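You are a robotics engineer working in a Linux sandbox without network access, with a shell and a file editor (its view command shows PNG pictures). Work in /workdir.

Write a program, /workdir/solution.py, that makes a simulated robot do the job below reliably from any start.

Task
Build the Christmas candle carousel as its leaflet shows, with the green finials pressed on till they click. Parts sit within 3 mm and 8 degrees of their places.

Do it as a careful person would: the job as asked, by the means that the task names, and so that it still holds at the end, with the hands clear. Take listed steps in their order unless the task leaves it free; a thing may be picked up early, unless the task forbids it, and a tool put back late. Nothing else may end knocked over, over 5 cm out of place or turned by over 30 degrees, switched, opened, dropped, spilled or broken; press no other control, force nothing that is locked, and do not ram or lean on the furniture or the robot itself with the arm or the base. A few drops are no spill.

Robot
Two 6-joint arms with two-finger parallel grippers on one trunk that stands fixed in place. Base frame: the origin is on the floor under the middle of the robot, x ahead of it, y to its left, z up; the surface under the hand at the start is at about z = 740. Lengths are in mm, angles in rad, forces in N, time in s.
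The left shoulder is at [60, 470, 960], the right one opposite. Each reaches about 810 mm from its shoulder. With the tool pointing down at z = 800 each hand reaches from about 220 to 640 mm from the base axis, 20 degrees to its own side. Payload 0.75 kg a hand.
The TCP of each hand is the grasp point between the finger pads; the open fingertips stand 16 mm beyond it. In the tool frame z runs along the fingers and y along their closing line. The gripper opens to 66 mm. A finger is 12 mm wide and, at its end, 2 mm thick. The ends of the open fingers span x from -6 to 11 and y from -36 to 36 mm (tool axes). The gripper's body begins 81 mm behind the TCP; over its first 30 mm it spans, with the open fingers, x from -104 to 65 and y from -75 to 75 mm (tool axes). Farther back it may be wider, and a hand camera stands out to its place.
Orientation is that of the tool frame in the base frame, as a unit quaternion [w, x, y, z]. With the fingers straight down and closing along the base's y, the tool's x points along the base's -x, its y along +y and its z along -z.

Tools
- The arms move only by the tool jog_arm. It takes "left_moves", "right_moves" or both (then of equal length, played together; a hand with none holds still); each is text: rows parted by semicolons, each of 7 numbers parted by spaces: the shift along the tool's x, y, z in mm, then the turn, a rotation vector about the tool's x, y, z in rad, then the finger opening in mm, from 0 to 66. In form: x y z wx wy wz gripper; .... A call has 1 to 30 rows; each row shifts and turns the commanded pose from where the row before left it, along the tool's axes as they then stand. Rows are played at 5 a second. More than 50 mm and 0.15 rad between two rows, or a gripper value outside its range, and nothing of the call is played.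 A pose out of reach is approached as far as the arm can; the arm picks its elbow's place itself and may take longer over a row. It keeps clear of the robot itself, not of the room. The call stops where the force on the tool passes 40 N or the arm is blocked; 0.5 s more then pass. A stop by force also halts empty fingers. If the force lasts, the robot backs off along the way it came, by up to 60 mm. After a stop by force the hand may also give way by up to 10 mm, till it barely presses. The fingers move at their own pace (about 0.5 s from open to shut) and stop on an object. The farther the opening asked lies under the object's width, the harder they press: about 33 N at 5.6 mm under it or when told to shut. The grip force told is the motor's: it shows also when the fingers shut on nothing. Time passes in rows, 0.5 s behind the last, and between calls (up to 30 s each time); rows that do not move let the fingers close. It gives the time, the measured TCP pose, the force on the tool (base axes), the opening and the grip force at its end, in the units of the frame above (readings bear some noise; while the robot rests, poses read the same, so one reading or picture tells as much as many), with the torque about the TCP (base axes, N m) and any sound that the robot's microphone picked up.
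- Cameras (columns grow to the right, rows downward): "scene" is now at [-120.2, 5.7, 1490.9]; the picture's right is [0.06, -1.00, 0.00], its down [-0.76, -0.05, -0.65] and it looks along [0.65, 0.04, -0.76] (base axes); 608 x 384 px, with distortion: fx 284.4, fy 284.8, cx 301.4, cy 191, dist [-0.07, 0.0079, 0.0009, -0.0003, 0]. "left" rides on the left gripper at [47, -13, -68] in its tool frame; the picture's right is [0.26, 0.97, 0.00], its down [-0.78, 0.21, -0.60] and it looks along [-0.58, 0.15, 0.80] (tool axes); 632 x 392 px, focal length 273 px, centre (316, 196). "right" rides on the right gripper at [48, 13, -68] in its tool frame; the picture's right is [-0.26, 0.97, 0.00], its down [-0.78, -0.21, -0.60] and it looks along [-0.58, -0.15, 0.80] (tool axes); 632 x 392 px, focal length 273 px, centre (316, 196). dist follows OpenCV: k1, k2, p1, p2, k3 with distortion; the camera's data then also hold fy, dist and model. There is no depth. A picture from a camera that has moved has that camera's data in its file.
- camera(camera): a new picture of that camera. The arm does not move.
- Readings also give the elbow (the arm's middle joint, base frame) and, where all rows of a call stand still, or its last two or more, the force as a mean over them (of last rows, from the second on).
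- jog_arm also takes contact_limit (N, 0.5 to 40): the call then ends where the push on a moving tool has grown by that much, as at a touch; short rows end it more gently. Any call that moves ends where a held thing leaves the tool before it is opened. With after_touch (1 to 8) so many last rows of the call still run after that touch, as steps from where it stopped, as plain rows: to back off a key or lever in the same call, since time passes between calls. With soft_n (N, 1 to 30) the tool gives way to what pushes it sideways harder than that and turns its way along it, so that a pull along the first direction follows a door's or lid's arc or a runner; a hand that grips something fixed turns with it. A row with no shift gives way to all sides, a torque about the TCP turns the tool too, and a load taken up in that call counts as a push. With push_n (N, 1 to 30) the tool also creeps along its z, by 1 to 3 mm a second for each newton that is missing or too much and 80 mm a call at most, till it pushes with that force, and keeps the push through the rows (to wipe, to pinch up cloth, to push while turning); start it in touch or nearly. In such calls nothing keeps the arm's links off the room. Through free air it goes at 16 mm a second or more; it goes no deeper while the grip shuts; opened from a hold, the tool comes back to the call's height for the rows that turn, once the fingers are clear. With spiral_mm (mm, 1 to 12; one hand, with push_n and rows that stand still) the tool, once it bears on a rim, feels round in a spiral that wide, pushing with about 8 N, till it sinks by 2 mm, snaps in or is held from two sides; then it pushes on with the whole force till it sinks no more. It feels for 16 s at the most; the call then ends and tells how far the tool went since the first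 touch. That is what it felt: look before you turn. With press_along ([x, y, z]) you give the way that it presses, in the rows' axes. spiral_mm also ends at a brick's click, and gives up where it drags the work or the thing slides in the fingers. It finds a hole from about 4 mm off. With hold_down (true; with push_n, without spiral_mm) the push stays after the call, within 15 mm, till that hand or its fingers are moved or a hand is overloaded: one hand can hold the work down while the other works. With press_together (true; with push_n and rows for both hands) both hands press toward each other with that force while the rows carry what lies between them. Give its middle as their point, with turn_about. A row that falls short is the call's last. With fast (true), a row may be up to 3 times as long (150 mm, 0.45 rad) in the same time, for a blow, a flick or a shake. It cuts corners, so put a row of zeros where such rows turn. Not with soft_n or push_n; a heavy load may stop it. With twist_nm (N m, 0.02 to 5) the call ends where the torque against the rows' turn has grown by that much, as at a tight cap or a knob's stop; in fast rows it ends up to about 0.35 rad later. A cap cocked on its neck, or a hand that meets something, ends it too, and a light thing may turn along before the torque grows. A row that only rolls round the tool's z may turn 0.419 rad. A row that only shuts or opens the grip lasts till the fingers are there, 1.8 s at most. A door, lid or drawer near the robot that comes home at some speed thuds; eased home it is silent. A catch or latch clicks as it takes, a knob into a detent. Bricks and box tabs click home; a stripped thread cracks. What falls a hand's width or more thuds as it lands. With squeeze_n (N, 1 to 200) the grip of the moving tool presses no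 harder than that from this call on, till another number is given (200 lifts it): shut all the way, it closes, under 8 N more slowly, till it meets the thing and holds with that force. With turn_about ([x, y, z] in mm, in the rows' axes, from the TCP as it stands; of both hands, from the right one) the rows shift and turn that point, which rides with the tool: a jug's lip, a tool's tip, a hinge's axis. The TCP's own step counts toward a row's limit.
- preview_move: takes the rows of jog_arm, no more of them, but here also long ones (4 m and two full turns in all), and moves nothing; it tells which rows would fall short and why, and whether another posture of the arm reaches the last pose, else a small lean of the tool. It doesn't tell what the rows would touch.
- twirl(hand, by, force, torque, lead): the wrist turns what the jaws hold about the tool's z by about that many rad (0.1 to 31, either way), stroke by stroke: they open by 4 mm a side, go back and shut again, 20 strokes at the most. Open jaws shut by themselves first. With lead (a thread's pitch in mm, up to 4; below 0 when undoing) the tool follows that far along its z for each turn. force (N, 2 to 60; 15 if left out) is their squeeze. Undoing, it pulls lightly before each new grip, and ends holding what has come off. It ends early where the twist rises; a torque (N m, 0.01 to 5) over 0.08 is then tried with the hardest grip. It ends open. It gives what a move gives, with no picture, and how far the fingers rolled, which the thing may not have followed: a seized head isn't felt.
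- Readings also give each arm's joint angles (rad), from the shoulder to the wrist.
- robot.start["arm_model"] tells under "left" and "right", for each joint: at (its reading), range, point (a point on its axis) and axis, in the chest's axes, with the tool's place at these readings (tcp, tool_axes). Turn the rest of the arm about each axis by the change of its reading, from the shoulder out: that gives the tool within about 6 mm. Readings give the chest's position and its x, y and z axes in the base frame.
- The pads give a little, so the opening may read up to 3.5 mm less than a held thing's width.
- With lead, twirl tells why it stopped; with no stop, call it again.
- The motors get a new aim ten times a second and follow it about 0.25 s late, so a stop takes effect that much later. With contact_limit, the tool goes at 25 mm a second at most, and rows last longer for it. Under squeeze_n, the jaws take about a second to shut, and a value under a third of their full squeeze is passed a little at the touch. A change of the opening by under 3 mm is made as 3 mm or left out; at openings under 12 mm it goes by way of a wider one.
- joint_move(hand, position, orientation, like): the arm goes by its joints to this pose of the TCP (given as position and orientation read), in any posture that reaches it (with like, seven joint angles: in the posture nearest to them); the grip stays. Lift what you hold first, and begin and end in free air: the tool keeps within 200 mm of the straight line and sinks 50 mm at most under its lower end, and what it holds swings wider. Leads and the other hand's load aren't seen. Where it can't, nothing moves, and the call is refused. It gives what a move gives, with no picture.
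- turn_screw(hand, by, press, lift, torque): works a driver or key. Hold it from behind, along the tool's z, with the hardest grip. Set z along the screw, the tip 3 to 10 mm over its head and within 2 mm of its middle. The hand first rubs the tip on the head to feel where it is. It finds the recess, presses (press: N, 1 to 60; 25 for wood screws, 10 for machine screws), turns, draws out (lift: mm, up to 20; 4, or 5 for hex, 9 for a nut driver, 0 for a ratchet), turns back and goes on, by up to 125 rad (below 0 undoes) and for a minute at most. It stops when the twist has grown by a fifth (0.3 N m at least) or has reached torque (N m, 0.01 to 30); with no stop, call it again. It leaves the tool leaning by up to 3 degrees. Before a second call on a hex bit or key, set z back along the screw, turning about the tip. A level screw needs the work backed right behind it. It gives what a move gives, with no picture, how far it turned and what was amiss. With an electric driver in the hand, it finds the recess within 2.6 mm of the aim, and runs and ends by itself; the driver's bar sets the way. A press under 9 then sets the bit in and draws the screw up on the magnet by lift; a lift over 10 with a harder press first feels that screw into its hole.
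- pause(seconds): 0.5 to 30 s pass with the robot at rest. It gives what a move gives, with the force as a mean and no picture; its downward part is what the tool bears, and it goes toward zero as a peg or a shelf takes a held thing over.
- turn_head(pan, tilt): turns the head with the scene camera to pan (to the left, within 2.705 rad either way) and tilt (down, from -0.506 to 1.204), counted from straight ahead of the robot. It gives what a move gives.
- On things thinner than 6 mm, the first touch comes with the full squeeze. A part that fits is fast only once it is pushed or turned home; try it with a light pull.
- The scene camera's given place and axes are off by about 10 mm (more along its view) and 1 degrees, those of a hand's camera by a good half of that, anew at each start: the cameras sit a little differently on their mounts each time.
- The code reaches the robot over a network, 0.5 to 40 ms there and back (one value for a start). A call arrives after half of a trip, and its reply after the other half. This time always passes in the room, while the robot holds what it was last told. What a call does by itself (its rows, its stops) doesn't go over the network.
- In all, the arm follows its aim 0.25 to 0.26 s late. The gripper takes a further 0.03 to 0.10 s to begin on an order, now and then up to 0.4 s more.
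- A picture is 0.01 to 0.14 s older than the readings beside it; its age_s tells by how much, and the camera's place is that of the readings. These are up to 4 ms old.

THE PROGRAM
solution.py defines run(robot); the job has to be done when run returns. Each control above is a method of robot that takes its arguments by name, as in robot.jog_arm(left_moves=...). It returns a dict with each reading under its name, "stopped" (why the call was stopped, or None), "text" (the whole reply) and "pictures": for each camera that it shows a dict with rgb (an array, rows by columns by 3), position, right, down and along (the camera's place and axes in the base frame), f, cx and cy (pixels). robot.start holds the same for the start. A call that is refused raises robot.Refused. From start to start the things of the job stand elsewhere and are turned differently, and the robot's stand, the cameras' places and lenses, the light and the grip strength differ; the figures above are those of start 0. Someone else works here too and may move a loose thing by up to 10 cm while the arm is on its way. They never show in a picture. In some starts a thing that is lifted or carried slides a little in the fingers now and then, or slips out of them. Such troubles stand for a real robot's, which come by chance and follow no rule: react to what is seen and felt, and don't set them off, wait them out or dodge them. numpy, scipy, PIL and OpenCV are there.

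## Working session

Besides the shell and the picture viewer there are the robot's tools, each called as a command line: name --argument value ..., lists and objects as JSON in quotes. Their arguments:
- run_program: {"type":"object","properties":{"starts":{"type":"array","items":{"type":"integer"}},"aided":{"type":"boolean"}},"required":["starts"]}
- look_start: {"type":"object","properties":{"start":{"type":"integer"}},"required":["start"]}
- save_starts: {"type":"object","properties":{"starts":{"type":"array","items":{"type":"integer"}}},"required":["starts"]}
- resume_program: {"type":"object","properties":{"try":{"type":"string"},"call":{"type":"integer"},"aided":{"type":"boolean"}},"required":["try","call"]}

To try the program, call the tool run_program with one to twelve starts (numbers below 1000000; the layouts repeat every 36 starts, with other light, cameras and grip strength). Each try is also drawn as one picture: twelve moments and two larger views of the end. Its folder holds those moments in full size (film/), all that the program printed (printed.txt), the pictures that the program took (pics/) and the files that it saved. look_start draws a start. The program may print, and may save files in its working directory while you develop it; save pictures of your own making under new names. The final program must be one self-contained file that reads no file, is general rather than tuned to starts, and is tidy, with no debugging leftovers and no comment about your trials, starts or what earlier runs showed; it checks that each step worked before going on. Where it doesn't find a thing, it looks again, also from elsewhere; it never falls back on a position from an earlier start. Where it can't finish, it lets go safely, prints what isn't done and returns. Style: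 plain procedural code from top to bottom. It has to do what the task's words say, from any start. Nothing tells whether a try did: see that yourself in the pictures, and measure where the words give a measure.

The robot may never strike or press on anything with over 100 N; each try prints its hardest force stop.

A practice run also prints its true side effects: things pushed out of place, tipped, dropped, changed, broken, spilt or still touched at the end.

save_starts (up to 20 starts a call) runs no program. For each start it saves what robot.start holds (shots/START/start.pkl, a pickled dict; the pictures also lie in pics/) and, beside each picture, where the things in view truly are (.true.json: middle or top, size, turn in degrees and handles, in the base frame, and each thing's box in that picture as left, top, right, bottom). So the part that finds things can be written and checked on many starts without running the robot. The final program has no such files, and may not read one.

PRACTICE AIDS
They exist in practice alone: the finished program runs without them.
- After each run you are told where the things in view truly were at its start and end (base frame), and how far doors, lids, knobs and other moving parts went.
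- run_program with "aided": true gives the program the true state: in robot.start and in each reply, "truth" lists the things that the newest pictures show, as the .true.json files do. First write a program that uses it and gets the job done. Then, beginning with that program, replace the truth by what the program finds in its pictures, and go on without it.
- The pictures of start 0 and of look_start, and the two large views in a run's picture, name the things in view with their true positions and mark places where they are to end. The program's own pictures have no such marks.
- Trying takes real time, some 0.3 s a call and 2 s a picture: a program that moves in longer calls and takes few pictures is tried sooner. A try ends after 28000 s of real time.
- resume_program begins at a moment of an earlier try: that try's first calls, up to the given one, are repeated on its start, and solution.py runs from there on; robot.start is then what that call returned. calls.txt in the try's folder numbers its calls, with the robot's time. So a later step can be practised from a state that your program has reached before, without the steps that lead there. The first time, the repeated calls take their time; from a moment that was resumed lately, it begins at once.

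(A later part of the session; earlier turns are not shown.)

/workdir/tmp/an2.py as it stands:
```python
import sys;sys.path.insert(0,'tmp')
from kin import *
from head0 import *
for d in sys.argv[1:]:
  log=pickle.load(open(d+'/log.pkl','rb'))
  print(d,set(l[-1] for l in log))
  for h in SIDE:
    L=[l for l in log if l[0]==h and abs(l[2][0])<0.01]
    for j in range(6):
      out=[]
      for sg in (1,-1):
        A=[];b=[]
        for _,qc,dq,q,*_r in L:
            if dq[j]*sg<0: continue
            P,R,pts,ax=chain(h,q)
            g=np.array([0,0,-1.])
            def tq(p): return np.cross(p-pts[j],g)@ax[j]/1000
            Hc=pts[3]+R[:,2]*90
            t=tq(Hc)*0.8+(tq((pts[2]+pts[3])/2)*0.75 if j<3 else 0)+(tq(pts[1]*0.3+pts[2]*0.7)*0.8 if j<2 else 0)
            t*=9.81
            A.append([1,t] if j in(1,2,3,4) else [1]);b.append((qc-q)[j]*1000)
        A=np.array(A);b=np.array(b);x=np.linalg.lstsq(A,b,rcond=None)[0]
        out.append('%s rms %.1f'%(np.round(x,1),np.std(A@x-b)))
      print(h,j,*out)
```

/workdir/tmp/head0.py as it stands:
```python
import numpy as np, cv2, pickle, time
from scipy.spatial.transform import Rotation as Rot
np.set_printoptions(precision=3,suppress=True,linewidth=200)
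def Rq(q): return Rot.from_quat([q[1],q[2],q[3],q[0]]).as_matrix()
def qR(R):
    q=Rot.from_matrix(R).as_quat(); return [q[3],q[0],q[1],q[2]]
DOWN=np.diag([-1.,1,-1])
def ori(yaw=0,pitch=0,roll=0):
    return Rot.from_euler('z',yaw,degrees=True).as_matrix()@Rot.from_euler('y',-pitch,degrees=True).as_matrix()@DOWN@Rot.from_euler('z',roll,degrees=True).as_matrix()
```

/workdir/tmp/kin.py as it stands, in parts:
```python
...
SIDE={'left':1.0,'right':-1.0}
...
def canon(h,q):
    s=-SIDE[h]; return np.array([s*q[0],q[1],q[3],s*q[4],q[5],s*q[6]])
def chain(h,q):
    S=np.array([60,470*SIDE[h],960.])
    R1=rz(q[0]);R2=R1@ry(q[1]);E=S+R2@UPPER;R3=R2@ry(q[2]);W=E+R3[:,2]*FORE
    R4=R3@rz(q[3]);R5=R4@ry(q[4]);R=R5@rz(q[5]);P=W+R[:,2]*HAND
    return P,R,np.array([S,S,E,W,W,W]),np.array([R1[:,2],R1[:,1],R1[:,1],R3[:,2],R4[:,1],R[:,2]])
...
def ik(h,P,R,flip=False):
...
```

run_program --starts '[0,3,5]'

```text
start 0: the program ran to its end; ended at 279 s after 194 calls; force stops 0; side effects: none; picture: runs/006_start0/film.png
truly, at the start (base frame, mm): turned pillar middle [554.0, 435.0, 811.0], turned -87.0 degrees; carousel candle middle [500.0, 432.0, 782.0], turned -87.0 degrees; turned pillar middle [557.0, 381.0, 811.0], turned -87.0 degrees; carousel candle middle [503.0, 378.0, 782.0], turned -87.0 degrees; turned pillar middle [560.0, 327.0, 811.0], turned -87.0 degrees; carousel candle middle [506.0, 324.0, 782.0], turned -87.0 degrees; turned pillar middle [564.0, 273.0, 811.0], turned -87.0 degrees; carousel candle middle [510.0, 270.0, 782.0], turned -87.0 degrees; carol singer middle [464.0, 386.0, 783.0], turned -158.0 degrees; carol singer middle [428.0, 491.0, 749.0], turned 1.0 degrees; carol singer middle [382.0, 279.0, 783.0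], turned -100.0 degrees; carousel platform middle [552.0, -131.0, 831.0], turned -95.0 degrees; red top cross middle [380.0, -135.0, 769.0], turned -95.0 degrees; wooden rotor middle [471.0, -308.0, 777.0], turned -90.0 degrees; green finial middle [316.0, 496.0, 748.0], turned 109.0 degrees; green finial middle [380.0, 248.0, 766.0], turned 85.0 degrees
truly, at the end (base frame, mm): turned pillar middle [554.0, 435.0, 811.0], turned -87.0 degrees; carousel candle middle [500.0, 432.0, 782.0], turned -87.0 degrees; turned pillar middle [557.0, 381.0, 811.0], turned -87.0 degrees; carousel candle middle [503.0, 378.0, 782.0], turned -87.0 degrees; turned pillar middle [560.0, 327.0, 811.0], turned -87.0 degrees; carousel candle middle [506.0, 324.0, 782.0], turned -87.0 degrees; turned pillar middle [564.0, 273.0, 811.0], turned -87.0 degrees; carousel candle middle [510.0, 270.0, 782.0], turned -87.0 degrees; carol singer middle [464.0, 386.0, 783.0], turned -158.0 degrees; carol singer middle [428.0, 491.0, 749.0], turned 1.0 degrees; carol singer middle [382.0, 279.0, 783.0], turned -100.0 degrees; carousel platform middle [552.0, -131.0, 831.0], turned -95.0 degrees; red top cross middle [380.0, -135.0, 769.0], turned -95.0 degrees; wooden rotor middle [471.0, -308.0, 777.0], turned -90.0 degrees; green finial middle [316.0, 496.0, 748.0], turned 109.0 degrees; green finial middle [380.0, 248.0, 766.0], turned 85.0 degrees

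start 3: the program ran to its end; ended at 279 s after 194 calls; force stops 0; side effects: none; picture: runs/006_start3/film.png
truly, at the start (base frame, mm): turned pillar middle [545.0, 324.0, 811.0], turned -92.0 degrees; carousel candle middle [491.0, 326.0, 782.0], turned -92.0 degrees; turned pillar middle [542.0, 270.0, 811.0], turned -92.0 degrees; carousel candle middle [488.0, 272.0, 782.0], turned -92.0 degrees; turned pillar middle [540.0, 216.0, 811.0], turned -92.0 degrees; carousel candle middle [486.0, 218.0, 782.0], turned -92.0 degrees; turned pillar middle [538.0, 162.0, 811.0], turned -92.0 degrees; carousel candle middle [484.0, 164.0, 782.0], turned -92.0 degrees; carol singer middle [457.0, 285.0, 783.0], turned -139.0 degrees; carol singer middle [451.0, 209.0, 783.0], turned -7.0 degrees; carol singer middle [408.0, 150.0, 783.0], turned -16.0 degrees; carousel platform middle [552.0, -215.0, 831.0], turned -89.0 degrees; red top cross middle [361.0, -250.0, 769.0], turned -3.0 degrees; wooden rotor middle [519.0, -354.0, 776.0], turned -89.0 degrees; green finial middle [368.0, 436.0, 748.0], turned 100.0 degrees; green finial middle [381.0, 222.0, 766.0], turned 149.0 degrees
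truly, at the end (base frame, mm): turned pillar middle [545.0, 324.0, 811.0], turned -92.0 degrees; carousel candle middle [491.0, 326.0, 782.0], turned -92.0 degrees; turned pillar middle [542.0, 270.0, 811.0], turned -92.0 degrees; carousel candle middle [488.0, 272.0, 782.0], turned -92.0 degrees; turned pillar middle [540.0, 216.0, 811.0], turned -92.0 degrees; carousel candle middle [486.0, 218.0, 782.0], turned -92.0 degrees; turned pillar middle [538.0, 162.0, 811.0], turned -92.0 degrees; carousel candle middle [484.0, 164.0, 782.0], turned -92.0 degrees; carol singer middle [457.0, 285.0, 783.0], turned -139.0 degrees; carol singer middle [451.0, 209.0, 783.0], turned -7.0 degrees; carol singer middle [408.0, 150.0, 783.0], turned -16.0 degrees; carousel platform middle [552.0, -215.0, 831.0], turned -89.0 degrees; red top cross middle [361.0, -250.0, 769.0], turned -3.0 degrees; wooden rotor middle [519.0, -354.0, 776.0], turned -89.0 degrees; green finial middle [368.0, 436.0, 748.0], turned 100.0 degrees; green finial middle [381.0, 222.0, 766.0], turned 149.0 degrees

start 5: the program ran to its end; ended at 276 s after 194 calls; force stops 0; side effects: none; picture: runs/006_start5/film.png
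truly, at the start (base frame, mm): turned pillar middle [486.0, 336.0, 811.0], turned -90.0 degrees; carousel candle middle [432.0, 336.0, 782.0], turned -90.0 degrees; turned pillar middle [486.0, 282.0, 811.0], turned -90.0 degrees; carousel candle middle [432.0, 282.0, 782.0], turned -90.0 degrees; turned pillar middle [486.0, 228.0, 811.0], turned -90.0 degrees; carousel candle middle [432.0, 228.0, 782.0], turned -90.0 degrees; turned pillar middle [486.0, 174.0, 811.0], turned -90.0 degrees; carousel candle middle [432.0, 174.0, 782.0], turned -90.0 degrees; carol singer middle [318.0, 230.0, 783.0], turned 84.0 degrees; carol singer middle [364.0, 267.0, 783.0], turned 60.0 degrees; carol singer middle [379.0, 158.0, 783.0], turned 18.0 degrees; carousel platform middle [497.0, -192.0, 831.0], turned -83.0 degrees; red top cross middle [302.0, -257.0, 769.0], turned -26.0 degrees; wooden rotor middle [523.0, -377.0, 776.0], turned 22.0 degrees; green finial middle [369.0, 388.0, 748.0], turned 88.0 degrees; green finial middle [453.0, 374.0, 748.0], turned 83.0 degrees
truly, at the end (base frame, mm): turned pillar middle [486.0, 336.0, 811.0], turned -90.0 degrees; carousel candle middle [432.0, 336.0, 782.0], turned -90.0 degrees; turned pillar middle [486.0, 282.0, 811.0], turned -90.0 degrees; carousel candle middle [432.0, 282.0, 782.0], turned -90.0 degrees; turned pillar middle [486.0, 228.0, 811.0], turned -90.0 degrees; carousel candle middle [432.0, 228.0, 782.0], turned -90.0 degrees; turned pillar middle [486.0, 174.0, 811.0], turned -90.0 degrees; carousel candle middle [432.0, 174.0, 782.0], turned -90.0 degrees; carol singer middle [318.0, 230.0, 783.0], turned 84.0 degrees; carol singer middle [364.0, 267.0, 783.0], turned 60.0 degrees; carol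 singer middle [379.0, 158.0, 783.0], turned 18.0 degrees; carousel platform middle [497.0, -192.0, 831.0], turned -83.0 degrees; red top cross middle [302.0, -257.0, 769.0], turned -26.0 degrees; wooden rotor middle [523.0, -377.0, 776.0], turned 22.0 degrees; green finial middle [369.0, 388.0, 748.0], turned 88.0 degrees; green finial middle [453.0, 374.0, 748.0], turned 83.0 degrees
```

```bash
cd /workdir; python3 tmp/an2.py $(ls -d runs/*|tail -3)
```

```text
runs/006_start0 {None}
left 0 [3.] rms 1.8 [-2.3] rms 2.2
left 1 [ 8.1 -1.7] rms 1.8 [-15.9  -4.7] rms 1.7
left 2 [ 8.  -2.9] rms 2.1 [ 0.  -2.7] rms 5.4
left 3 [ 176.6 -248.9] rms 754.9 [ 174.2 -269.5] rms 756.2
left 4 [ 26.7 298.8] rms 181.6 [  2.4 247.4] rms 176.3
left 5 [-195.] rms 758.0 [-197.9] rms 758.8
right 0 [3.2] rms 1.2 [-3.] rms 1.2
right 1 [ 4.1 -1.2] rms 1.3 [-14.5  -4.1] rms 1.5
right 2 [20.7 -7. ] rms 2.2 [-18.7   2.4] rms 2.5
right 3 [  244.5 -1599.9] rms 990.3 [  262.3 -1627.2] rms 991.4
right 4 [ 107.6 1113.9] rms 522.8 [106.2 601.4] rms 538.6
right 5 [1.4] rms 1109.2 [0.3] rms 1115.2
runs/006_start3 {None}
left 0 [2.3] rms 1.7 [-0.9] rms 2.6
left 1 [ 4.9 -1.2] rms 1.8 [-13.   -4.5] rms 2.1
left 2 [ 8.8 -2.8] rms 2.1 [-6.1 -1.7] rms 3.0
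left 3 [ 177.  -257.8] rms 759.3 [ 175.4 -266. ] rms 758.9
left 4 [ 26.9 298.7] rms 183.1 [  5.3 241.6] rms 173.7
left 5 [-195.9] rms 761.4 [-198.2] rms 762.1
right 0 [1.9] rms 0.8 [-1.2] rms 1.1
right 1 [ 4.6 -1.3] rms 2.0 [-14.9  -4. ] rms 1.3
right 2 [ 4. -2.] rms 1.8 [-11.   -0.1] rms 2.9
right 3 [  241.9 -1597.8] rms 990.8 [  260.  -1621.3] rms 987.4
right 4 [ 106.4 1119.8] rms 523.1 [105.7 613.4] rms 537.5
right 5 [0.2] rms 1109.0 [0.9] rms 1110.8
runs/006_start5 {None}
left 0 [1.8] rms 1.0 [-2.6] rms 1.2
left 1 [ 8.1 -1.8] rms 2.7 [-12.5  -4.7] rms 1.8
left 2 [ 9.9 -3.4] rms 1.8 [-1.  -2.2] rms 4.2
left 3 [ 177.1 -256.1] rms 756.2 [ 176.1 -263.7] rms 758.8
left 4 [ 26.8 302.1] rms 183.2 [  3.4 240.6] rms 173.5
left 5 [-196.4] rms 758.9 [-199.2] rms 761.5
right 0 [2.8] rms 1.4 [-3.5] rms 1.6
right 1 [ 5.2 -1.2] rms 1.6 [-17.3  -3.9] rms 2.7
right 2 [14.1 -4.3] rms 3.1 [-50.3  10.7] rms 3.0
right 3 [  241.9 -1594.3] rms 992.2 [  261.3 -1622.4] rms 987.8
right 4 [ 107.6 1089.8] rms 524.2 [103.  630.2] rms 536.3
right 5 [1.1] rms 1110.9 [2.3] rms 1110.4
```

```bash
cd /workdir; python3 - <<'E'
import re
s=open('tmp/an2.py').read()
s=s.replace("            if dq[j]*sg<0: continue","            if dq[j]*sg<0 or q[4]<0: continue")
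s=s.replace("print(h,j,*out)","print(h,j,*out,np.round([A[:,-1].min(),A[:,-1].max()],1))")
open('tmp/an2.py','w').write(s)
E
python3 tmp/an2.py $(ls -d runs/*|tail -3) | grep -v " [01] \["; python3 - <<'E'
import pickle,numpy as np
np.set_printoptions(precision=1,suppress=True,linewidth=200)
log=pickle.load(open('/workdir/runs/006_start0/log.pkl','rb'))
for l in log[:20]: print(np.round(l[3],2).tolist(),(l[1]-l[3])*1000)
E
```

```text
runs/006_start0 {None}
left 2 [ 8.3 -2.9] rms 2.2 [ 1.5 -3. ] rms 5.5 [3.1 3.9]
left 3 [  0.4 -16.5] rms 3.8 [ -2.8 -13.1] rms 3.1 [-0.6  0.3]
left 4 [ 3.8 -3. ] rms 2.3 [-6.6 -9. ] rms 2.7 [-0.3  0.5]
left 5 [0.7] rms 3.9 [-1.9] rms 3.6 [1 1]
right 2 [27.4 -8.8] rms 2.0 [-9.3 -0.1] rms 2.5 [3.4 3.9]
right 3 [ 3.2 -8.8] rms 2.5 [ -2.2 -14.1] rms 2.3 [-0.4  0.6]
right 4 [ 5.  -8.9] rms 1.9 [-5.4 -2.6] rms 1.7 [-0.2  0.4]
right 5 [1.5] rms 2.5 [-0.4] rms 3.2 [1 1]
runs/006_start3 {None}
left 2 [ 7.8 -2.5] rms 2.1 [-6.2 -1.7] rms 3.0 [3.1 3.9]
left 3 [  0.8 -11.1] rms 3.0 [ -2.6 -13.3] rms 2.1 [-0.6  0.3]
left 4 [ 3.5 -2.6] rms 2.6 [-3.9 -4.8] rms 3.2 [-0.3  0.5]
left 5 [0.7] rms 4.0 [-1.5] rms 3.5 [1 1]
right 2 [ 8.5 -3.3] rms 1.7 [-12.    0.2] rms 3.1 [3.4 3.9]
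right 3 [ 1.9 -6.8] rms 2.7 [ -2.7 -15.3] rms 2.0 [-0.4  0.6]
right 4 [  3.4 -11.9] rms 3.7 [-2.6 -7.4] rms 2.9 [-0.2  0.4]
right 5 [0.1] rms 3.4 [1.1] rms 3.3 [1 1]
runs/006_start5 {None}
left 2 [ 9.1 -3.2] rms 1.8 [-0.1 -2.4] rms 4.3 [3.1 3.9]
left 3 [  1.3 -12.9] rms 3.7 [ -2.1 -14.4] rms 3.0 [-0.6  0.3]
left 4 [ 3.6 -3.8] rms 2.9 [-5.5 -6. ] rms 2.9 [-0.3  0.5]
left 5 [-0.4] rms 4.2 [-2.6] rms 4.7 [1 1]
right 2 [ 8.3 -2.7] rms 3.3 [-45.4   9.4] rms 3.1 [3.4 3.9]
right 3 [ 1.3 -6. ] rms 1.8 [ -2.6 -16.5] rms 3.6 [-0.4  0.6]
right 4 [ 4.7 -9.7] rms 2.8 [-3.8 -4.6] rms 4.7 [-0.2  0.4]
right 5 [1.4] rms 1.7 [2.6] rms 4.9 [1 1]
[-0.65, 0.62, 0.82, -0.03, 1.65, 1.53] [ -3.2 -50.3 -12.1  -4.   -1.9   0.2]
[-0.62, 0.65, 0.85, -0.0, 1.67, 1.57] [  0.8  -3.3 -12.1   0.    5.1  -1.8]
[-0.62, 0.65, 0.85, 0.0, 1.68, 1.57] [ 0.8 -5.3 -7.1  2.   3.1 -1.8]
[-0.64, 0.62, 0.82, -0.02, 1.66, 1.54] [ -3.2 -52.3 -14.1  -6.   -7.9   0.2]
[-0.65, 0.62, 0.81, -0.02, 1.66, 1.53] [ -3.2 -53.3  -8.1  -6.   -6.9   2.2]
[-0.7, 0.02, 2.11, 1.45, 1.03, -1.54] [ -3.7 -36.  -13.1  -0.4  -1.7  -2.5]
[-0.67, 0.05, 2.13, 1.46, 1.05, -1.52] [ 3.3  3.   0.9 12.6  7.3 -0.5]
[-0.67, 0.06, 2.13, 1.48, 1.06, -1.52] [ 3.3 -3.   0.9  6.6  4.3  2.5]
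[-0.69, 0.01, 2.1, 1.44, 1.03, -1.53] [ -4.7 -34.  -11.1   8.6  -1.7 -13.5]
[-0.7, 0.01, 2.1, 1.44, 1.03, -1.54] [ -3.7 -35.  -12.1   6.6  -1.7  -6.5]
[-1.2, -0.83, 2.85, 1.33, 1.18, -1.38] [  1.7 -14.2 -13.8   2.1  -3.2   0.4]
[-1.17, -0.79, 2.86, 1.35, 1.2, -1.35] [ 4.7 11.8  2.2 11.1  5.8 -2.6]
[-1.16, -0.78, 2.87, 1.35, 1.21, -1.35] [ 4.7 11.8 -0.8  9.1  3.8 -0.6]
[-1.19, -0.84, 2.84, 1.33, 1.19, -1.37] [ -0.3 -11.2 -12.8   7.1  -6.2  -4.6]
[-1.2, -0.84, 2.84, 1.32, 1.18, -1.38] [  2.7 -14.2 -12.8   5.1  -4.2  -4.6]
[-0.66, 0.47, 1.02, -0.03, 1.6, 0.14] [ -2.2 -49.6 -13.6  -2.   -7.2  -5.5]
[-0.64, 0.5, 1.04, -0.0, 1.63, 0.17] [ 3.8 -3.6  4.4  3.  -1.2  1.5]
[-0.63, 0.5, 1.05, 0.0, 1.63, 0.17] [ 1.8 -4.6 -4.6  3.   3.8  1.5]
[-0.66, 0.47, 1.02, -0.02, 1.61, 0.15] [ -4.2 -47.6 -14.6  -4.   -4.2  -5.5]
[-0.66, 0.47, 1.0, -0.03, 1.61, 0.14] [ -4.2 -52.6   1.4  -2.   -9.2  -2.5]
```

```bash
cd /workdir; cat > tmp/mot0.py <<'E'
CAM={'left':(np.array([47,-13,-68.]),np.array([[0.2588,0.9659,0],[-0.776,0.208,-0.596],[-0.576,0.154,0.803]]).T),
     'right':(np.array([48,13,-68.]),np.array([[-0.2588,0.9659,0],[-0.776,-0.208,-0.596],[-0.576,-0.154,0.803]]).T)}
def gravity(h,q):
    P,R,pts,ax=chain(h,q)
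    out=np.zeros(6)
    for m,p,n in ((0.8,pts[3]+R[:,2]*90,6),(0.75,(pts[2]+pts[3])/2,3),(0.8,pts[1]*0.3+pts[2]*0.7,2)):
        out[:n]+=(np.cross(p-pts[:n],[0,0,-m*0.00981])*ax[:n]).sum(1)
    return out
def lead(h,q,d):
    t=gravity(h,q)
    mid=np.array([0,-4.3,0,0,-0.3,0])-t*np.array([0,2.85,1.45,13,6,0])
    band=np.array([2.3,10.2,4.6,2.1,3.9,1.2])+np.abs(t)*np.array([0,1.45,0,0,0,0])
    return (mid+d*band)/1000
ST={}
LOG=[]
def note(r):
    for h in SIDE:
        if h+'_position' in r:
            ST.setdefault(h,{}).update(q=canon(h,r[h+'_joint angles']),width=r[h+'_gripper_width'],F=np.array(r[h+'_contact_force']))
    return r
def init(robot):
    note(robot.start)
    for h in SIDE:
        q=ST[h]['q'];P,R=chain(h,q+lead(h,q,0))[:2]
        note(robot.joint_move(hand=h,position=list(map(float,P)),orientation=list(map(float,qR(R))),like=robot.start[h+'_joint angles']))
        ST[h].update(P=P,R=R,grip=66)
def play(robot,h,qs,**kw):
    s=ST[h];rows=[]
    for q in qs:
        P,R=chain(h,q)[:2];w=Rot.from_matrix(s['R'].T@R).as_rotvec()
        n=int(max(np.linalg.norm(P-s['P'])/49,np.linalg.norm(w)/0.148))+1;dP=(P-s['P'])/n
        for i in range(n):
            rows.append(' '.join('%.5f'%v for v in np.r_[s['R'].T@dP,w/n,s['grip']]))
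            s['P']=s['P']+dP;s['R']=s['R']@Rot.from_rotvec(w/n).as_matrix()
    for i in range(0,len(rows),30):
        r=note(robot.jog_arm(**{h+'_moves':';'.join(rows[i:i+30])},**kw))
        if r['stopped']: print('STOPPED',r['stopped'])
    return r
def go(robot,h,P,R,step=30,**kw):
    s=ST[h];P0,R0=chain(h,s['q'])[:2];w=Rot.from_matrix(R0.T@R).as_rotvec();P=np.array(P,float)
    n=int(max(np.linalg.norm(P-P0)/step,np.linalg.norm(w)/0.1))+2
    u=np.arange(1,n+1)/n;u=0.5*u+0.5*(1-np.cos(np.pi*u))/2
    qs=[s['q']]+[ik(h,P0+(P-P0)*k,R0@Rot.from_rotvec(w*k).as_matrix()) for k in u]
    d=np.clip(np.diff(qs,axis=0)/0.0005,-1,1);d=np.r_[d[:1],d]
    r=play(robot,h,[q+lead(h,q,k) for q,k in zip(qs,d)],**kw)
    s['err']=(s['q']-qs[-1])*1000;s['perr']=chain(h,s['q'])[0]-P
    return r
def grip(robot,h,g,**kw):
    ST[h]['grip']=g
    return note(robot.jog_arm(**{h+'_moves':'0 0 0 0 0 0 %g'%g},**kw))
def shot(robot,h,tag=''):
    r=robot.camera(camera=h);p=dict(r['pictures'][h]);p['tag']=tag;p['hand']=h;p['truth']=r.get('truth')
    if h in ST: p['q']=ST[h]['q'].copy();p['width']=ST[h]['width'];p['err']=ST[h].get('err');p['perr']=ST[h].get('perr')
    LOG.append(p);return p
def look(robot,h,X,yaw,pitch,dist,roll=0,tag='',ang=20):
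    R=ori(yaw,pitch,roll);c=CAM[h][0];a=np.radians(ang);u=-c[:2]/np.linalg.norm(c[:2])
    P=np.array(X)-R@(c+dist*np.r_[u*np.sin(a),np.cos(a)])
    go(robot,h,P,R);return shot(robot,h,tag)
E
cat tmp/head0.py tmp/kin.py tmp/mot0.py > solution.py; cat >> solution.py <<'E'
def run(robot):
    init(robot)
    h='right'
    go(robot,h,[400,-100,980],ori(30))
    look(robot,h,[380,-135,770],30,0,190,tag='cross',ang=28)
    look(robot,h,[380,-135,770],30,0,120,tag='cross')
    look(robot,h,[380,-135,770],30,35,170,tag='cross')
    look(robot,h,[330,-180,765],30,0,125,tag='cross')
    look(robot,h,[552,-131,770],30,35,170,tag='plat')
    look(robot,h,[552,-131,840],30,50,170,tag='plat',ang=33)
    look(robot,h,[552,-131,900],30,50,130,tag='plat',ang=33)
    go(robot,h,[400,-250,920],ori(30))
    look(robot,h,[471,-308,790],30,0,170,tag='rotor',ang=25)
    look(robot,h,[471,-308,790],30,45,160,tag='rotor')
    go(robot,h,[400,-100,950],ori(30))
    B=[486,90,765]
    for a in [(55,0,220),(55,30,220),(40,45,200),(75,20,250)]: look(robot,h,B,*a,tag='base',ang=27)
    go(robot,h,[300,-250,1000],ori(30))
    h='left'
    go(robot,h,[300,400,900],ori(0))
    look(robot,h,[316,496,748],0,0,125,tag='fin')
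    look(robot,h,[316,496,748],-70,25,135,tag='fin')
    look(robot,h,[428,491,749],0,0,135,tag='sing')
    look(robot,h,[428,491,749],-70,25,150,tag='sing')
    go(robot,h,[380,400,880],ori(0))
    look(robot,h,[464,386,790],-10,50,125,tag='sing',ang=27)
    look(robot,h,[557,381,820],-10,50,170,tag='pil',ang=30)
    look(robot,h,[557,381,860],-10,50,120,tag='pil',ang=30)
    go(robot,h,[380,300,880],ori(-20))
    look(robot,h,[382,279,790],-30,45,125,tag='sing',ang=27)
    go(robot,h,[400,200,950],ori(-30))
    for a in [(-40,0,220),(-40,30,220),(-20,45,200),(-60,20,250),(-40,0,160),(-40,-15,180)]: look(robot,h,B,*a,tag='base',ang=27)
    for g in (50,30,18,10,0):
        grip(robot,h,g);shot(robot,h,'grip')
    pickle.dump(LOG,open('log.pkl','wb'))
E
cat > tmp/showlog.py <<'E'
import sys,cv2,numpy as np,pickle
def mosaic(ims,cols,out,labels=None):
    ims=[i.copy() for i in ims]
    for k,im in enumerate(ims):
        if labels: cv2.putText(im,str(labels[k]),(4,16),0,0.5,(0,255,255),2)
    while len(ims)%cols: ims.append(ims[0]*0)
    cv2.imwrite(out,np.vstack([np.hstack(ims[i:i+cols]) for i in range(0,len(ims),cols)]))
if __name__=='__main__':
    L=pickle.load(open(sys.argv[1]+'/log.pkl','rb'));sc=float(sys.argv[2]);cols=int(sys.argv[3]);idx=list(map(int,sys.argv[4:]))
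    mosaic([cv2.resize(L[i]['rgb'][::-1,::-1,::-1],(int(632*sc),int(392*sc)),interpolation=cv2.INTER_CUBIC if sc>1 else cv2.INTER_AREA) for i in idx],cols,'/workdir/tmp/a.png',['%d %s'%(i,L[i]['tag']) for i in idx])
E
```

```text
(no output)
```

run_program --starts '[0]' --aided true

```text
start 0: the program ran to its end; ended at 78 s after 74 calls; force stops 0; side effects: none; picture: runs/007_start0/film.png
truly, at the start (base frame, mm): turned pillar middle [554.0, 435.0, 811.0], turned -87.0 degrees; carousel candle middle [500.0, 432.0, 782.0], turned -87.0 degrees; turned pillar middle [557.0, 381.0, 811.0], turned -87.0 degrees; carousel candle middle [503.0, 378.0, 782.0], turned -87.0 degrees; turned pillar middle [560.0, 327.0, 811.0], turned -87.0 degrees; carousel candle middle [506.0, 324.0, 782.0], turned -87.0 degrees; turned pillar middle [564.0, 273.0, 811.0], turned -87.0 degrees; carousel candle middle [510.0, 270.0, 782.0], turned -87.0 degrees; carol singer middle [464.0, 386.0, 783.0], turned -158.0 degrees; carol singer middle [428.0, 491.0, 749.0], turned 1.0 degrees; carol singer middle [382.0, 279.0, 783.0], turned -100.0 degrees; carousel platform middle [552.0, -131.0, 831.0], turned -95.0 degrees; red top cross middle [380.0, -135.0, 769.0], turned -95.0 degrees; wooden rotor middle [471.0, -308.0, 777.0], turned -90.0 degrees; green finial middle [316.0, 496.0, 748.0], turned 109.0 degrees; green finial middle [380.0, 248.0, 766.0], turned 85.0 degrees
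truly, at the end (base frame, mm): turned pillar middle [554.0, 435.0, 811.0], turned -87.0 degrees; turned pillar middle [557.0, 381.0, 811.0], turned -87.0 degrees; turned pillar middle [560.0, 327.0, 811.0], turned -87.0 degrees; turned pillar middle [564.0, 273.0, 811.0], turned -87.0 degrees; carousel candle middle [510.0, 270.0, 782.0], turned -87.0 degrees; carol singer middle [428.0, 491.0, 749.0], turned 1.0 degrees; carol singer middle [382.0, 280.0, 783.0], turned -100.0 degrees; carousel platform middle [567.0, -93.0, 831.0], turned -96.0 degrees; red top cross middle [395.0, -96.0, 769.0], turned -96.0 degrees; wooden rotor middle [484.0, -271.0, 776.0], turned -93.0 degrees; green finial middle [316.0, 496.0, 748.0], turned 109.0 degrees; green finial middle [382.0, 248.0, 766.0], turned 28.0 degrees; green finial middle [371.0, 355.0, 766.0], turned -171.0 degrees; green finial middle [475.0, 252.0, 766.0], turned -111.0 degrees; carousel base middle [492.0, 132.0, 756.0], turned -85.0 degrees; rotor board middle [464.0, -162.0, 755.0], turned -96.0 degrees
```

```bash
cd /workdir; python3 tmp/showlog.py runs/007_start0 1 3 0 1 2 3 4 5 6 7 8; python3 - <<'E'
import pickle,numpy as np
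np.set_printoptions(precision=1,suppress=True,linewidth=200)
L=pickle.load(open('/workdir/runs/007_start0/log.pkl','rb'))
E=np.array([p['err'] for p in L]);P=np.array([p['perr'] for p in L])
print(len(L),E.mean(0),E.std(0),P.std(0),np.abs(P).max(0))
E
```

```text
32 [  21.2   21.   -17.1 -552.5   -2.6  502.4] [  97.6  205.3  381.6 1120.2  339.7 1156.9] [44.9 37.4 29.5] [ 85.2 165.7 101. ]
```

View /workdir/tmp/a.png

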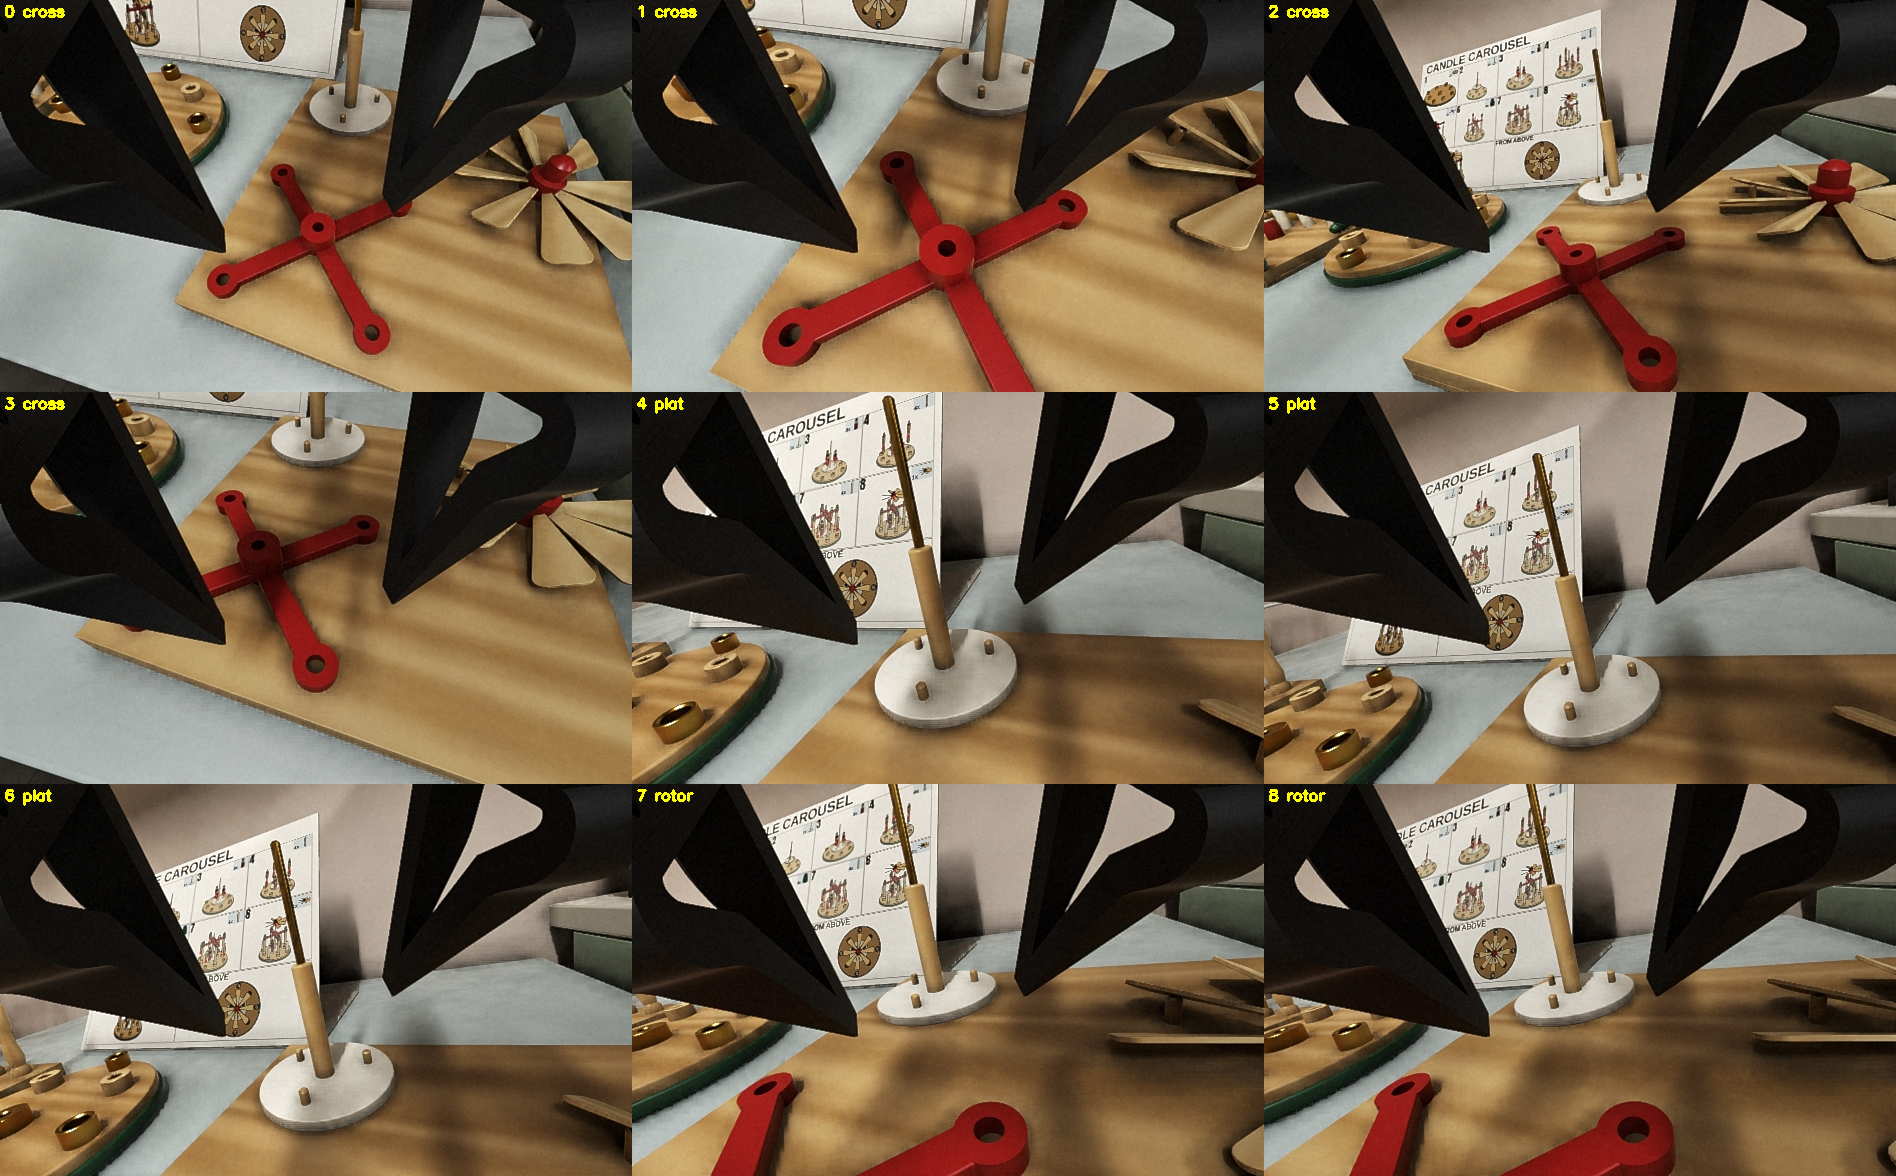

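```bash
cd /workdir; cat runs/007_start0/printed.txt | head; python3 - <<'E'
import pickle,numpy as np
np.set_printoptions(precision=2,suppress=True,linewidth=200)
L=pickle.load(open('/workdir/runs/007_start0/log.pkl','rb'))
for i,p in enumerate(L[:27]): print(i,p['tag'],p['q'],p['err'].round(),p['perr'].round(1))
print([ (t['name'],t['size'],t['foot_top_z']) for p in L for t in p['truth'] if 'base' in t['name'] or 'board' in t['name']][:4])
print(set(t['name'] for p in L for t in p['truth']))
E
```

```text
0 cross [ 0.86  0.38  1.69 -0.    1.06  0.33] [ 1. -4. -2. -2. -1. -3.] [1.  1.1 2.3]
1 cross [ 0.8   0.59  1.55 -0.    1.    0.27] [ 2. -1.  7. -2. -2. -1.] [-1.8 -0.8 -1. ]
2 cross [ 0.98  0.2   2.28 -1.22  0.27  1.59] [-1. -3. -1.  3. -2. -1.] [0.5 0.6 1.4]
3 cross [ 0.81  0.41  1.87 -0.    0.85  0.29] [ 1. -1.  4. -2. -2.  5.] [-0.9 -0.7 -0.7]
4 plat [ 0.64  0.49  1.78 -0.24  0.28  0.33] [ 1.  2.  3.  6.  5. -6.] [-2.1 -0.9 -2.7]
5 plat [ 0.67  0.43  1.93 -1.24  0.1   1.35] [  -21.    31.  -113.  1251.  -106. -1263.] [10.9  2.  -6.2]
6 plat [ 0.67  0.43  1.93 -1.11  0.1   1.21] [  9.  64.  80. -56. -12.  67.] [-27.7 -13.6 -62.7]
7 rotor [ 0.68  0.47  2.   -1.19  0.09  1.31] [  293.   120.   271. -1194.  -968.  1449.] [  6.2 138.1 -69.6]
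8 rotor [ 0.68  0.47  2.   -1.43  0.09  1.55] [  425.   340.  -505. -3953.  -233.  4284.] [ 39.2 165.7 -39.2]
9 base [ 0.91  1.24  0.33 -0.07  1.36  0.37] [ -30.   68.  129.  -73. -411.  396.] [ 20.9 -27.8 -86.7]
10 base [ 0.91  1.24  0.38 -0.09  1.29  0.43] [  -22.   582. -1009.  -120.   717.   481.] [ 58.9  19.9 -57.3]
11 base [ 0.9   1.24  0.37 -0.09  1.29  0.43] [ -155.   533. -1195.  1051.  1014.  -953.] [ 78.1   0.2 -18.1]
12 base [ 0.9   1.24  0.4  -0.09  1.28  0.44] [  80.  518. -686. -278.  243.  994.] [  33.9   40.  -101. ]
13 fin [0.1  0.14 2.43 0.01 0.57 0.1 ] [-4. -2.  4.  5. -1. -7.] [-1.2 -0.7 -0.2]
14 fin [ 0.52  0.17  2.48 -0.69  0.7   2.32] [-3. -1.  6. -4. -6. -2.] [-1.1 -1.1 -0.7]
15 sing [ 0.06  0.35  2.01 -0.    0.78  0.07] [ 3. -0.  5. -3.  1. 10.] [-2.1  0.4 -0.8]
16 sing [ 0.38  0.34  2.09 -0.61  0.82  2.05] [-2. -3.  5. -2. -5. -2.] [-0.6 -0.8 -0.2]
17 sing [-0.24  0.08  2.47  0.99  0.07 -1.11] [   -3.  -213.  -117. -2062.  -545.  2001.] [-17.2   3.8  24.4]
18 pil [-0.25  0.08  2.47  0.89  0.07 -1.01] [  -35.  -157.    51. -2168.  -314.  2080.] [-66.6   7.   -8.8]
19 pil [-0.2   0.17  2.26  0.14  0.18 -0.23] [  -14.   -72.    39. -2947.   -11.  2871.] [-64.4   9.7 -29. ]
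20 sing [-0.65 -0.13  2.67 -0.15  0.14 -0.1 ] [  -96.  -314.    -6. -3240.  -355.  3023.] [-70.6   1.9  24.6]
21 base [-0.72  0.77  1.01 -0.2   1.63 -0.07] [  41.  112. -136. -204.  290.   -6.] [-33.8   4.5  -8.7]
22 base [-0.77  0.28  1.94 -0.23  0.67 -0.02] [  13.  -17.  -84. -372.  371.  189.] [-45.4   1.2   7.7]
23 base [-1.05  0.34  2.04  0.63  0.46 -1.32] [  -31.  -128.   -32. -1053.     1.   890.] [-58.    1.   15.5]
24 base [-0.61  0.33  1.76 -0.35  1.04  0.51] [  20.   49.  -77. -133.  324.  -53.] [-42.2   3.2  -2.9]
25 base [-0.72  0.85  1.01 -0.21  1.53 -0.02] [  24.   35.  -20. -208.  236.   20.] [-51.5   7.9  -3.2]
26 base [-0.71  1.08  0.67 -0.33  1.93 -0.11] [  30. -144.  472. -320.  -52.  -64.] [-85.2  18.5 -26.2]
[]
{'green finial', 'carol singer', 'wooden rotor', 'red top cross', 'carousel platform', 'turned pillar', 'carousel candle'}
```

```bash
cd /workdir; cat >> tmp/mot0.py <<'E'
def raw(h,q):
    s=-SIDE[h]; return [float(v) for v in (s*q[0],q[1],0,q[2],s*q[3],q[4],s*q[5])]
def jm(robot,h,P,R):
    s=ST[h];P=np.array(P,float)
    q=min((ik(h,P,R,f) for f in (False,True)),key=lambda q:np.abs(q[[3,5]]).sum())
    qc=q+lead(h,q,np.sign(q-s['q']));Pc,Rc=chain(h,qc)[:2]
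    try: r=note(robot.joint_move(hand=h,position=list(map(float,Pc)),orientation=list(map(float,qR(Rc))),like=raw(h,qc)))
    except robot.Refused as e: print('refused',e,q); return
    if r['stopped']: print('STOPPED',r['stopped'])
    s.update(P=Pc,R=Rc);s['err']=(s['q']-q)*1000;s['perr']=chain(h,s['q'])[0]-P
    return r
def look(robot,h,X,yaw,pitch,dist,roll=0,tag='',ang=20):
    R=ori(yaw,pitch,roll);c=CAM[h][0];a=np.radians(ang);u=-c[:2]/np.linalg.norm(c[:2])
    P=np.array(X)-R@(c+dist*np.r_[u*np.sin(a),np.cos(a)])
    jm(robot,h,P,R);note(robot.pause(seconds=0.5));return shot(robot,h,tag)
E
cat tmp/head0.py tmp/kin.py tmp/mot0.py > solution.py; cat >> solution.py <<'E'
def run(robot):
    init(robot)
    h='right'
    jm(robot,h,[400,-100,980],ori(30))
    jm(robot,h,[400,-250,920],ori(30))
    look(robot,h,[471,-308,790],30,0,170,tag='rotor',ang=25)
    look(robot,h,[471,-308,790],30,25,130,tag='rotor',ang=25)
    look(robot,h,[471,-308,790],30,45,180,tag='rotor')
    jm(robot,h,[400,-100,950],ori(30))
    B=[486,90,765]
    for a in [(55,0,220),(55,30,220),(40,45,200),(75,20,250)]: look(robot,h,B,*a,tag='base',ang=27)
    jm(robot,h,[300,-250,1000],ori(30))
    h='left'
    jm(robot,h,[300,400,900],ori(0))
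    look(robot,h,[464,386,790],-10,50,125,tag='sing',ang=27)
    jm(robot,h,[430,390,870],ori(-10,50))
    look(robot,h,[557,381,820],-10,50,170,tag='pil',ang=27)
    look(robot,h,[557,381,860],-10,50,110,tag='pil',ang=30)
    jm(robot,h,[380,300,880],ori(-20,30))
    look(robot,h,[382,279,790],-30,35,115,tag='sing',ang=27)
    jm(robot,h,[400,200,950],ori(-30))
    for a in [(-40,0,220),(-40,30,220),(-20,45,200),(-60,20,250),(-40,0,160),(-40,-15,180)]: look(robot,h,B,*a,tag='base',ang=27)
    rng=np.random.default_rng(1)
    for i in range(16): look(robot,h,B,rng.uniform(-180,180),rng.uniform(0,35),rng.uniform(210,270),rng.uniform(-120,120),tag='base',ang=27)
    pickle.dump(LOG,open('log.pkl','wb'))
E
```

```text
(no output)
```

run_program --starts '[0]' --aided true

```text
start 0: the program ran to its end; ended at 122 s after 109 calls; force stops 0; side effects: none; picture: runs/008_start0/film.png
truly, at the start (base frame, mm): turned pillar middle [554.0, 435.0, 811.0], turned -87.0 degrees; carousel candle middle [500.0, 432.0, 782.0], turned -87.0 degrees; turned pillar middle [557.0, 381.0, 811.0], turned -87.0 degrees; carousel candle middle [503.0, 378.0, 782.0], turned -87.0 degrees; turned pillar middle [560.0, 327.0, 811.0], turned -87.0 degrees; carousel candle middle [506.0, 324.0, 782.0], turned -87.0 degrees; turned pillar middle [564.0, 273.0, 811.0], turned -87.0 degrees; carousel candle middle [510.0, 270.0, 782.0], turned -87.0 degrees; carol singer middle [464.0, 386.0, 783.0], turned -158.0 degrees; carol singer middle [428.0, 491.0, 749.0], turned 1.0 degrees; carol singer middle [382.0, 279.0, 783.0], turned -100.0 degrees; carousel platform middle [552.0, -131.0, 831.0], turned -95.0 degrees; red top cross middle [380.0, -135.0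, 769.0], turned -95.0 degrees; wooden rotor middle [471.0, -308.0, 777.0], turned -90.0 degrees; green finial middle [316.0, 496.0, 748.0], turned 109.0 degrees; green finial middle [380.0, 248.0, 766.0], turned 85.0 degrees
truly, at the end (base frame, mm): turned pillar middle [554.0, 435.0, 811.0], turned -87.0 degrees; carousel candle middle [500.0, 432.0, 782.0], turned -87.0 degrees; turned pillar middle [557.0, 381.0, 811.0], turned -87.0 degrees; carousel candle middle [503.0, 378.0, 782.0], turned -87.0 degrees; turned pillar middle [560.0, 327.0, 811.0], turned -87.0 degrees; carousel candle middle [506.0, 324.0, 782.0], turned -87.0 degrees; turned pillar middle [564.0, 273.0, 811.0], turned -87.0 degrees; carousel candle middle [510.0, 270.0, 782.0], turned -87.0 degrees; carol singer middle [464.0, 386.0, 783.0], turned -158.0 degrees; carol singer middle [428.0, 491.0, 749.0], turned 1.0 degrees; carol singer middle [382.0, 279.0, 783.0], turned -100.0 degrees; carousel platform middle [552.0, -131.0, 831.0], turned -95.0 degrees; red top cross middle [380.0, -135.0, 769.0], turned -95.0 degrees; wooden rotor middle [471.0, -308.0, 777.0], turned -90.0 degrees; green finial middle [316.0, 496.0, 748.0], turned 109.0 degrees; green finial middle [380.0, 248.0, 766.0], turned 85.0 degrees
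```

```bash
cd /workdir; python3 - <<'E'
import sys;sys.path.insert(0,'tmp')
from showlog import *
A=pickle.load(open('runs/007_start0/log.pkl','rb'));B=pickle.load(open('runs/008_start0/log.pkl','rb'))
L=[B[1],B[2],A[13],A[14],A[15],A[16],B[7],B[8],B[9],B[10],B[15],A[29]]
mosaic([cv2.resize(p['rgb'][::-1,::-1,::-1][40:,140:492],None,fx=1.35,fy=1.35,interpolation=cv2.INTER_CUBIC) for p in L],4,'tmp/a.png',[p['tag'] for p in L])
E
```

```text
(no output)
```

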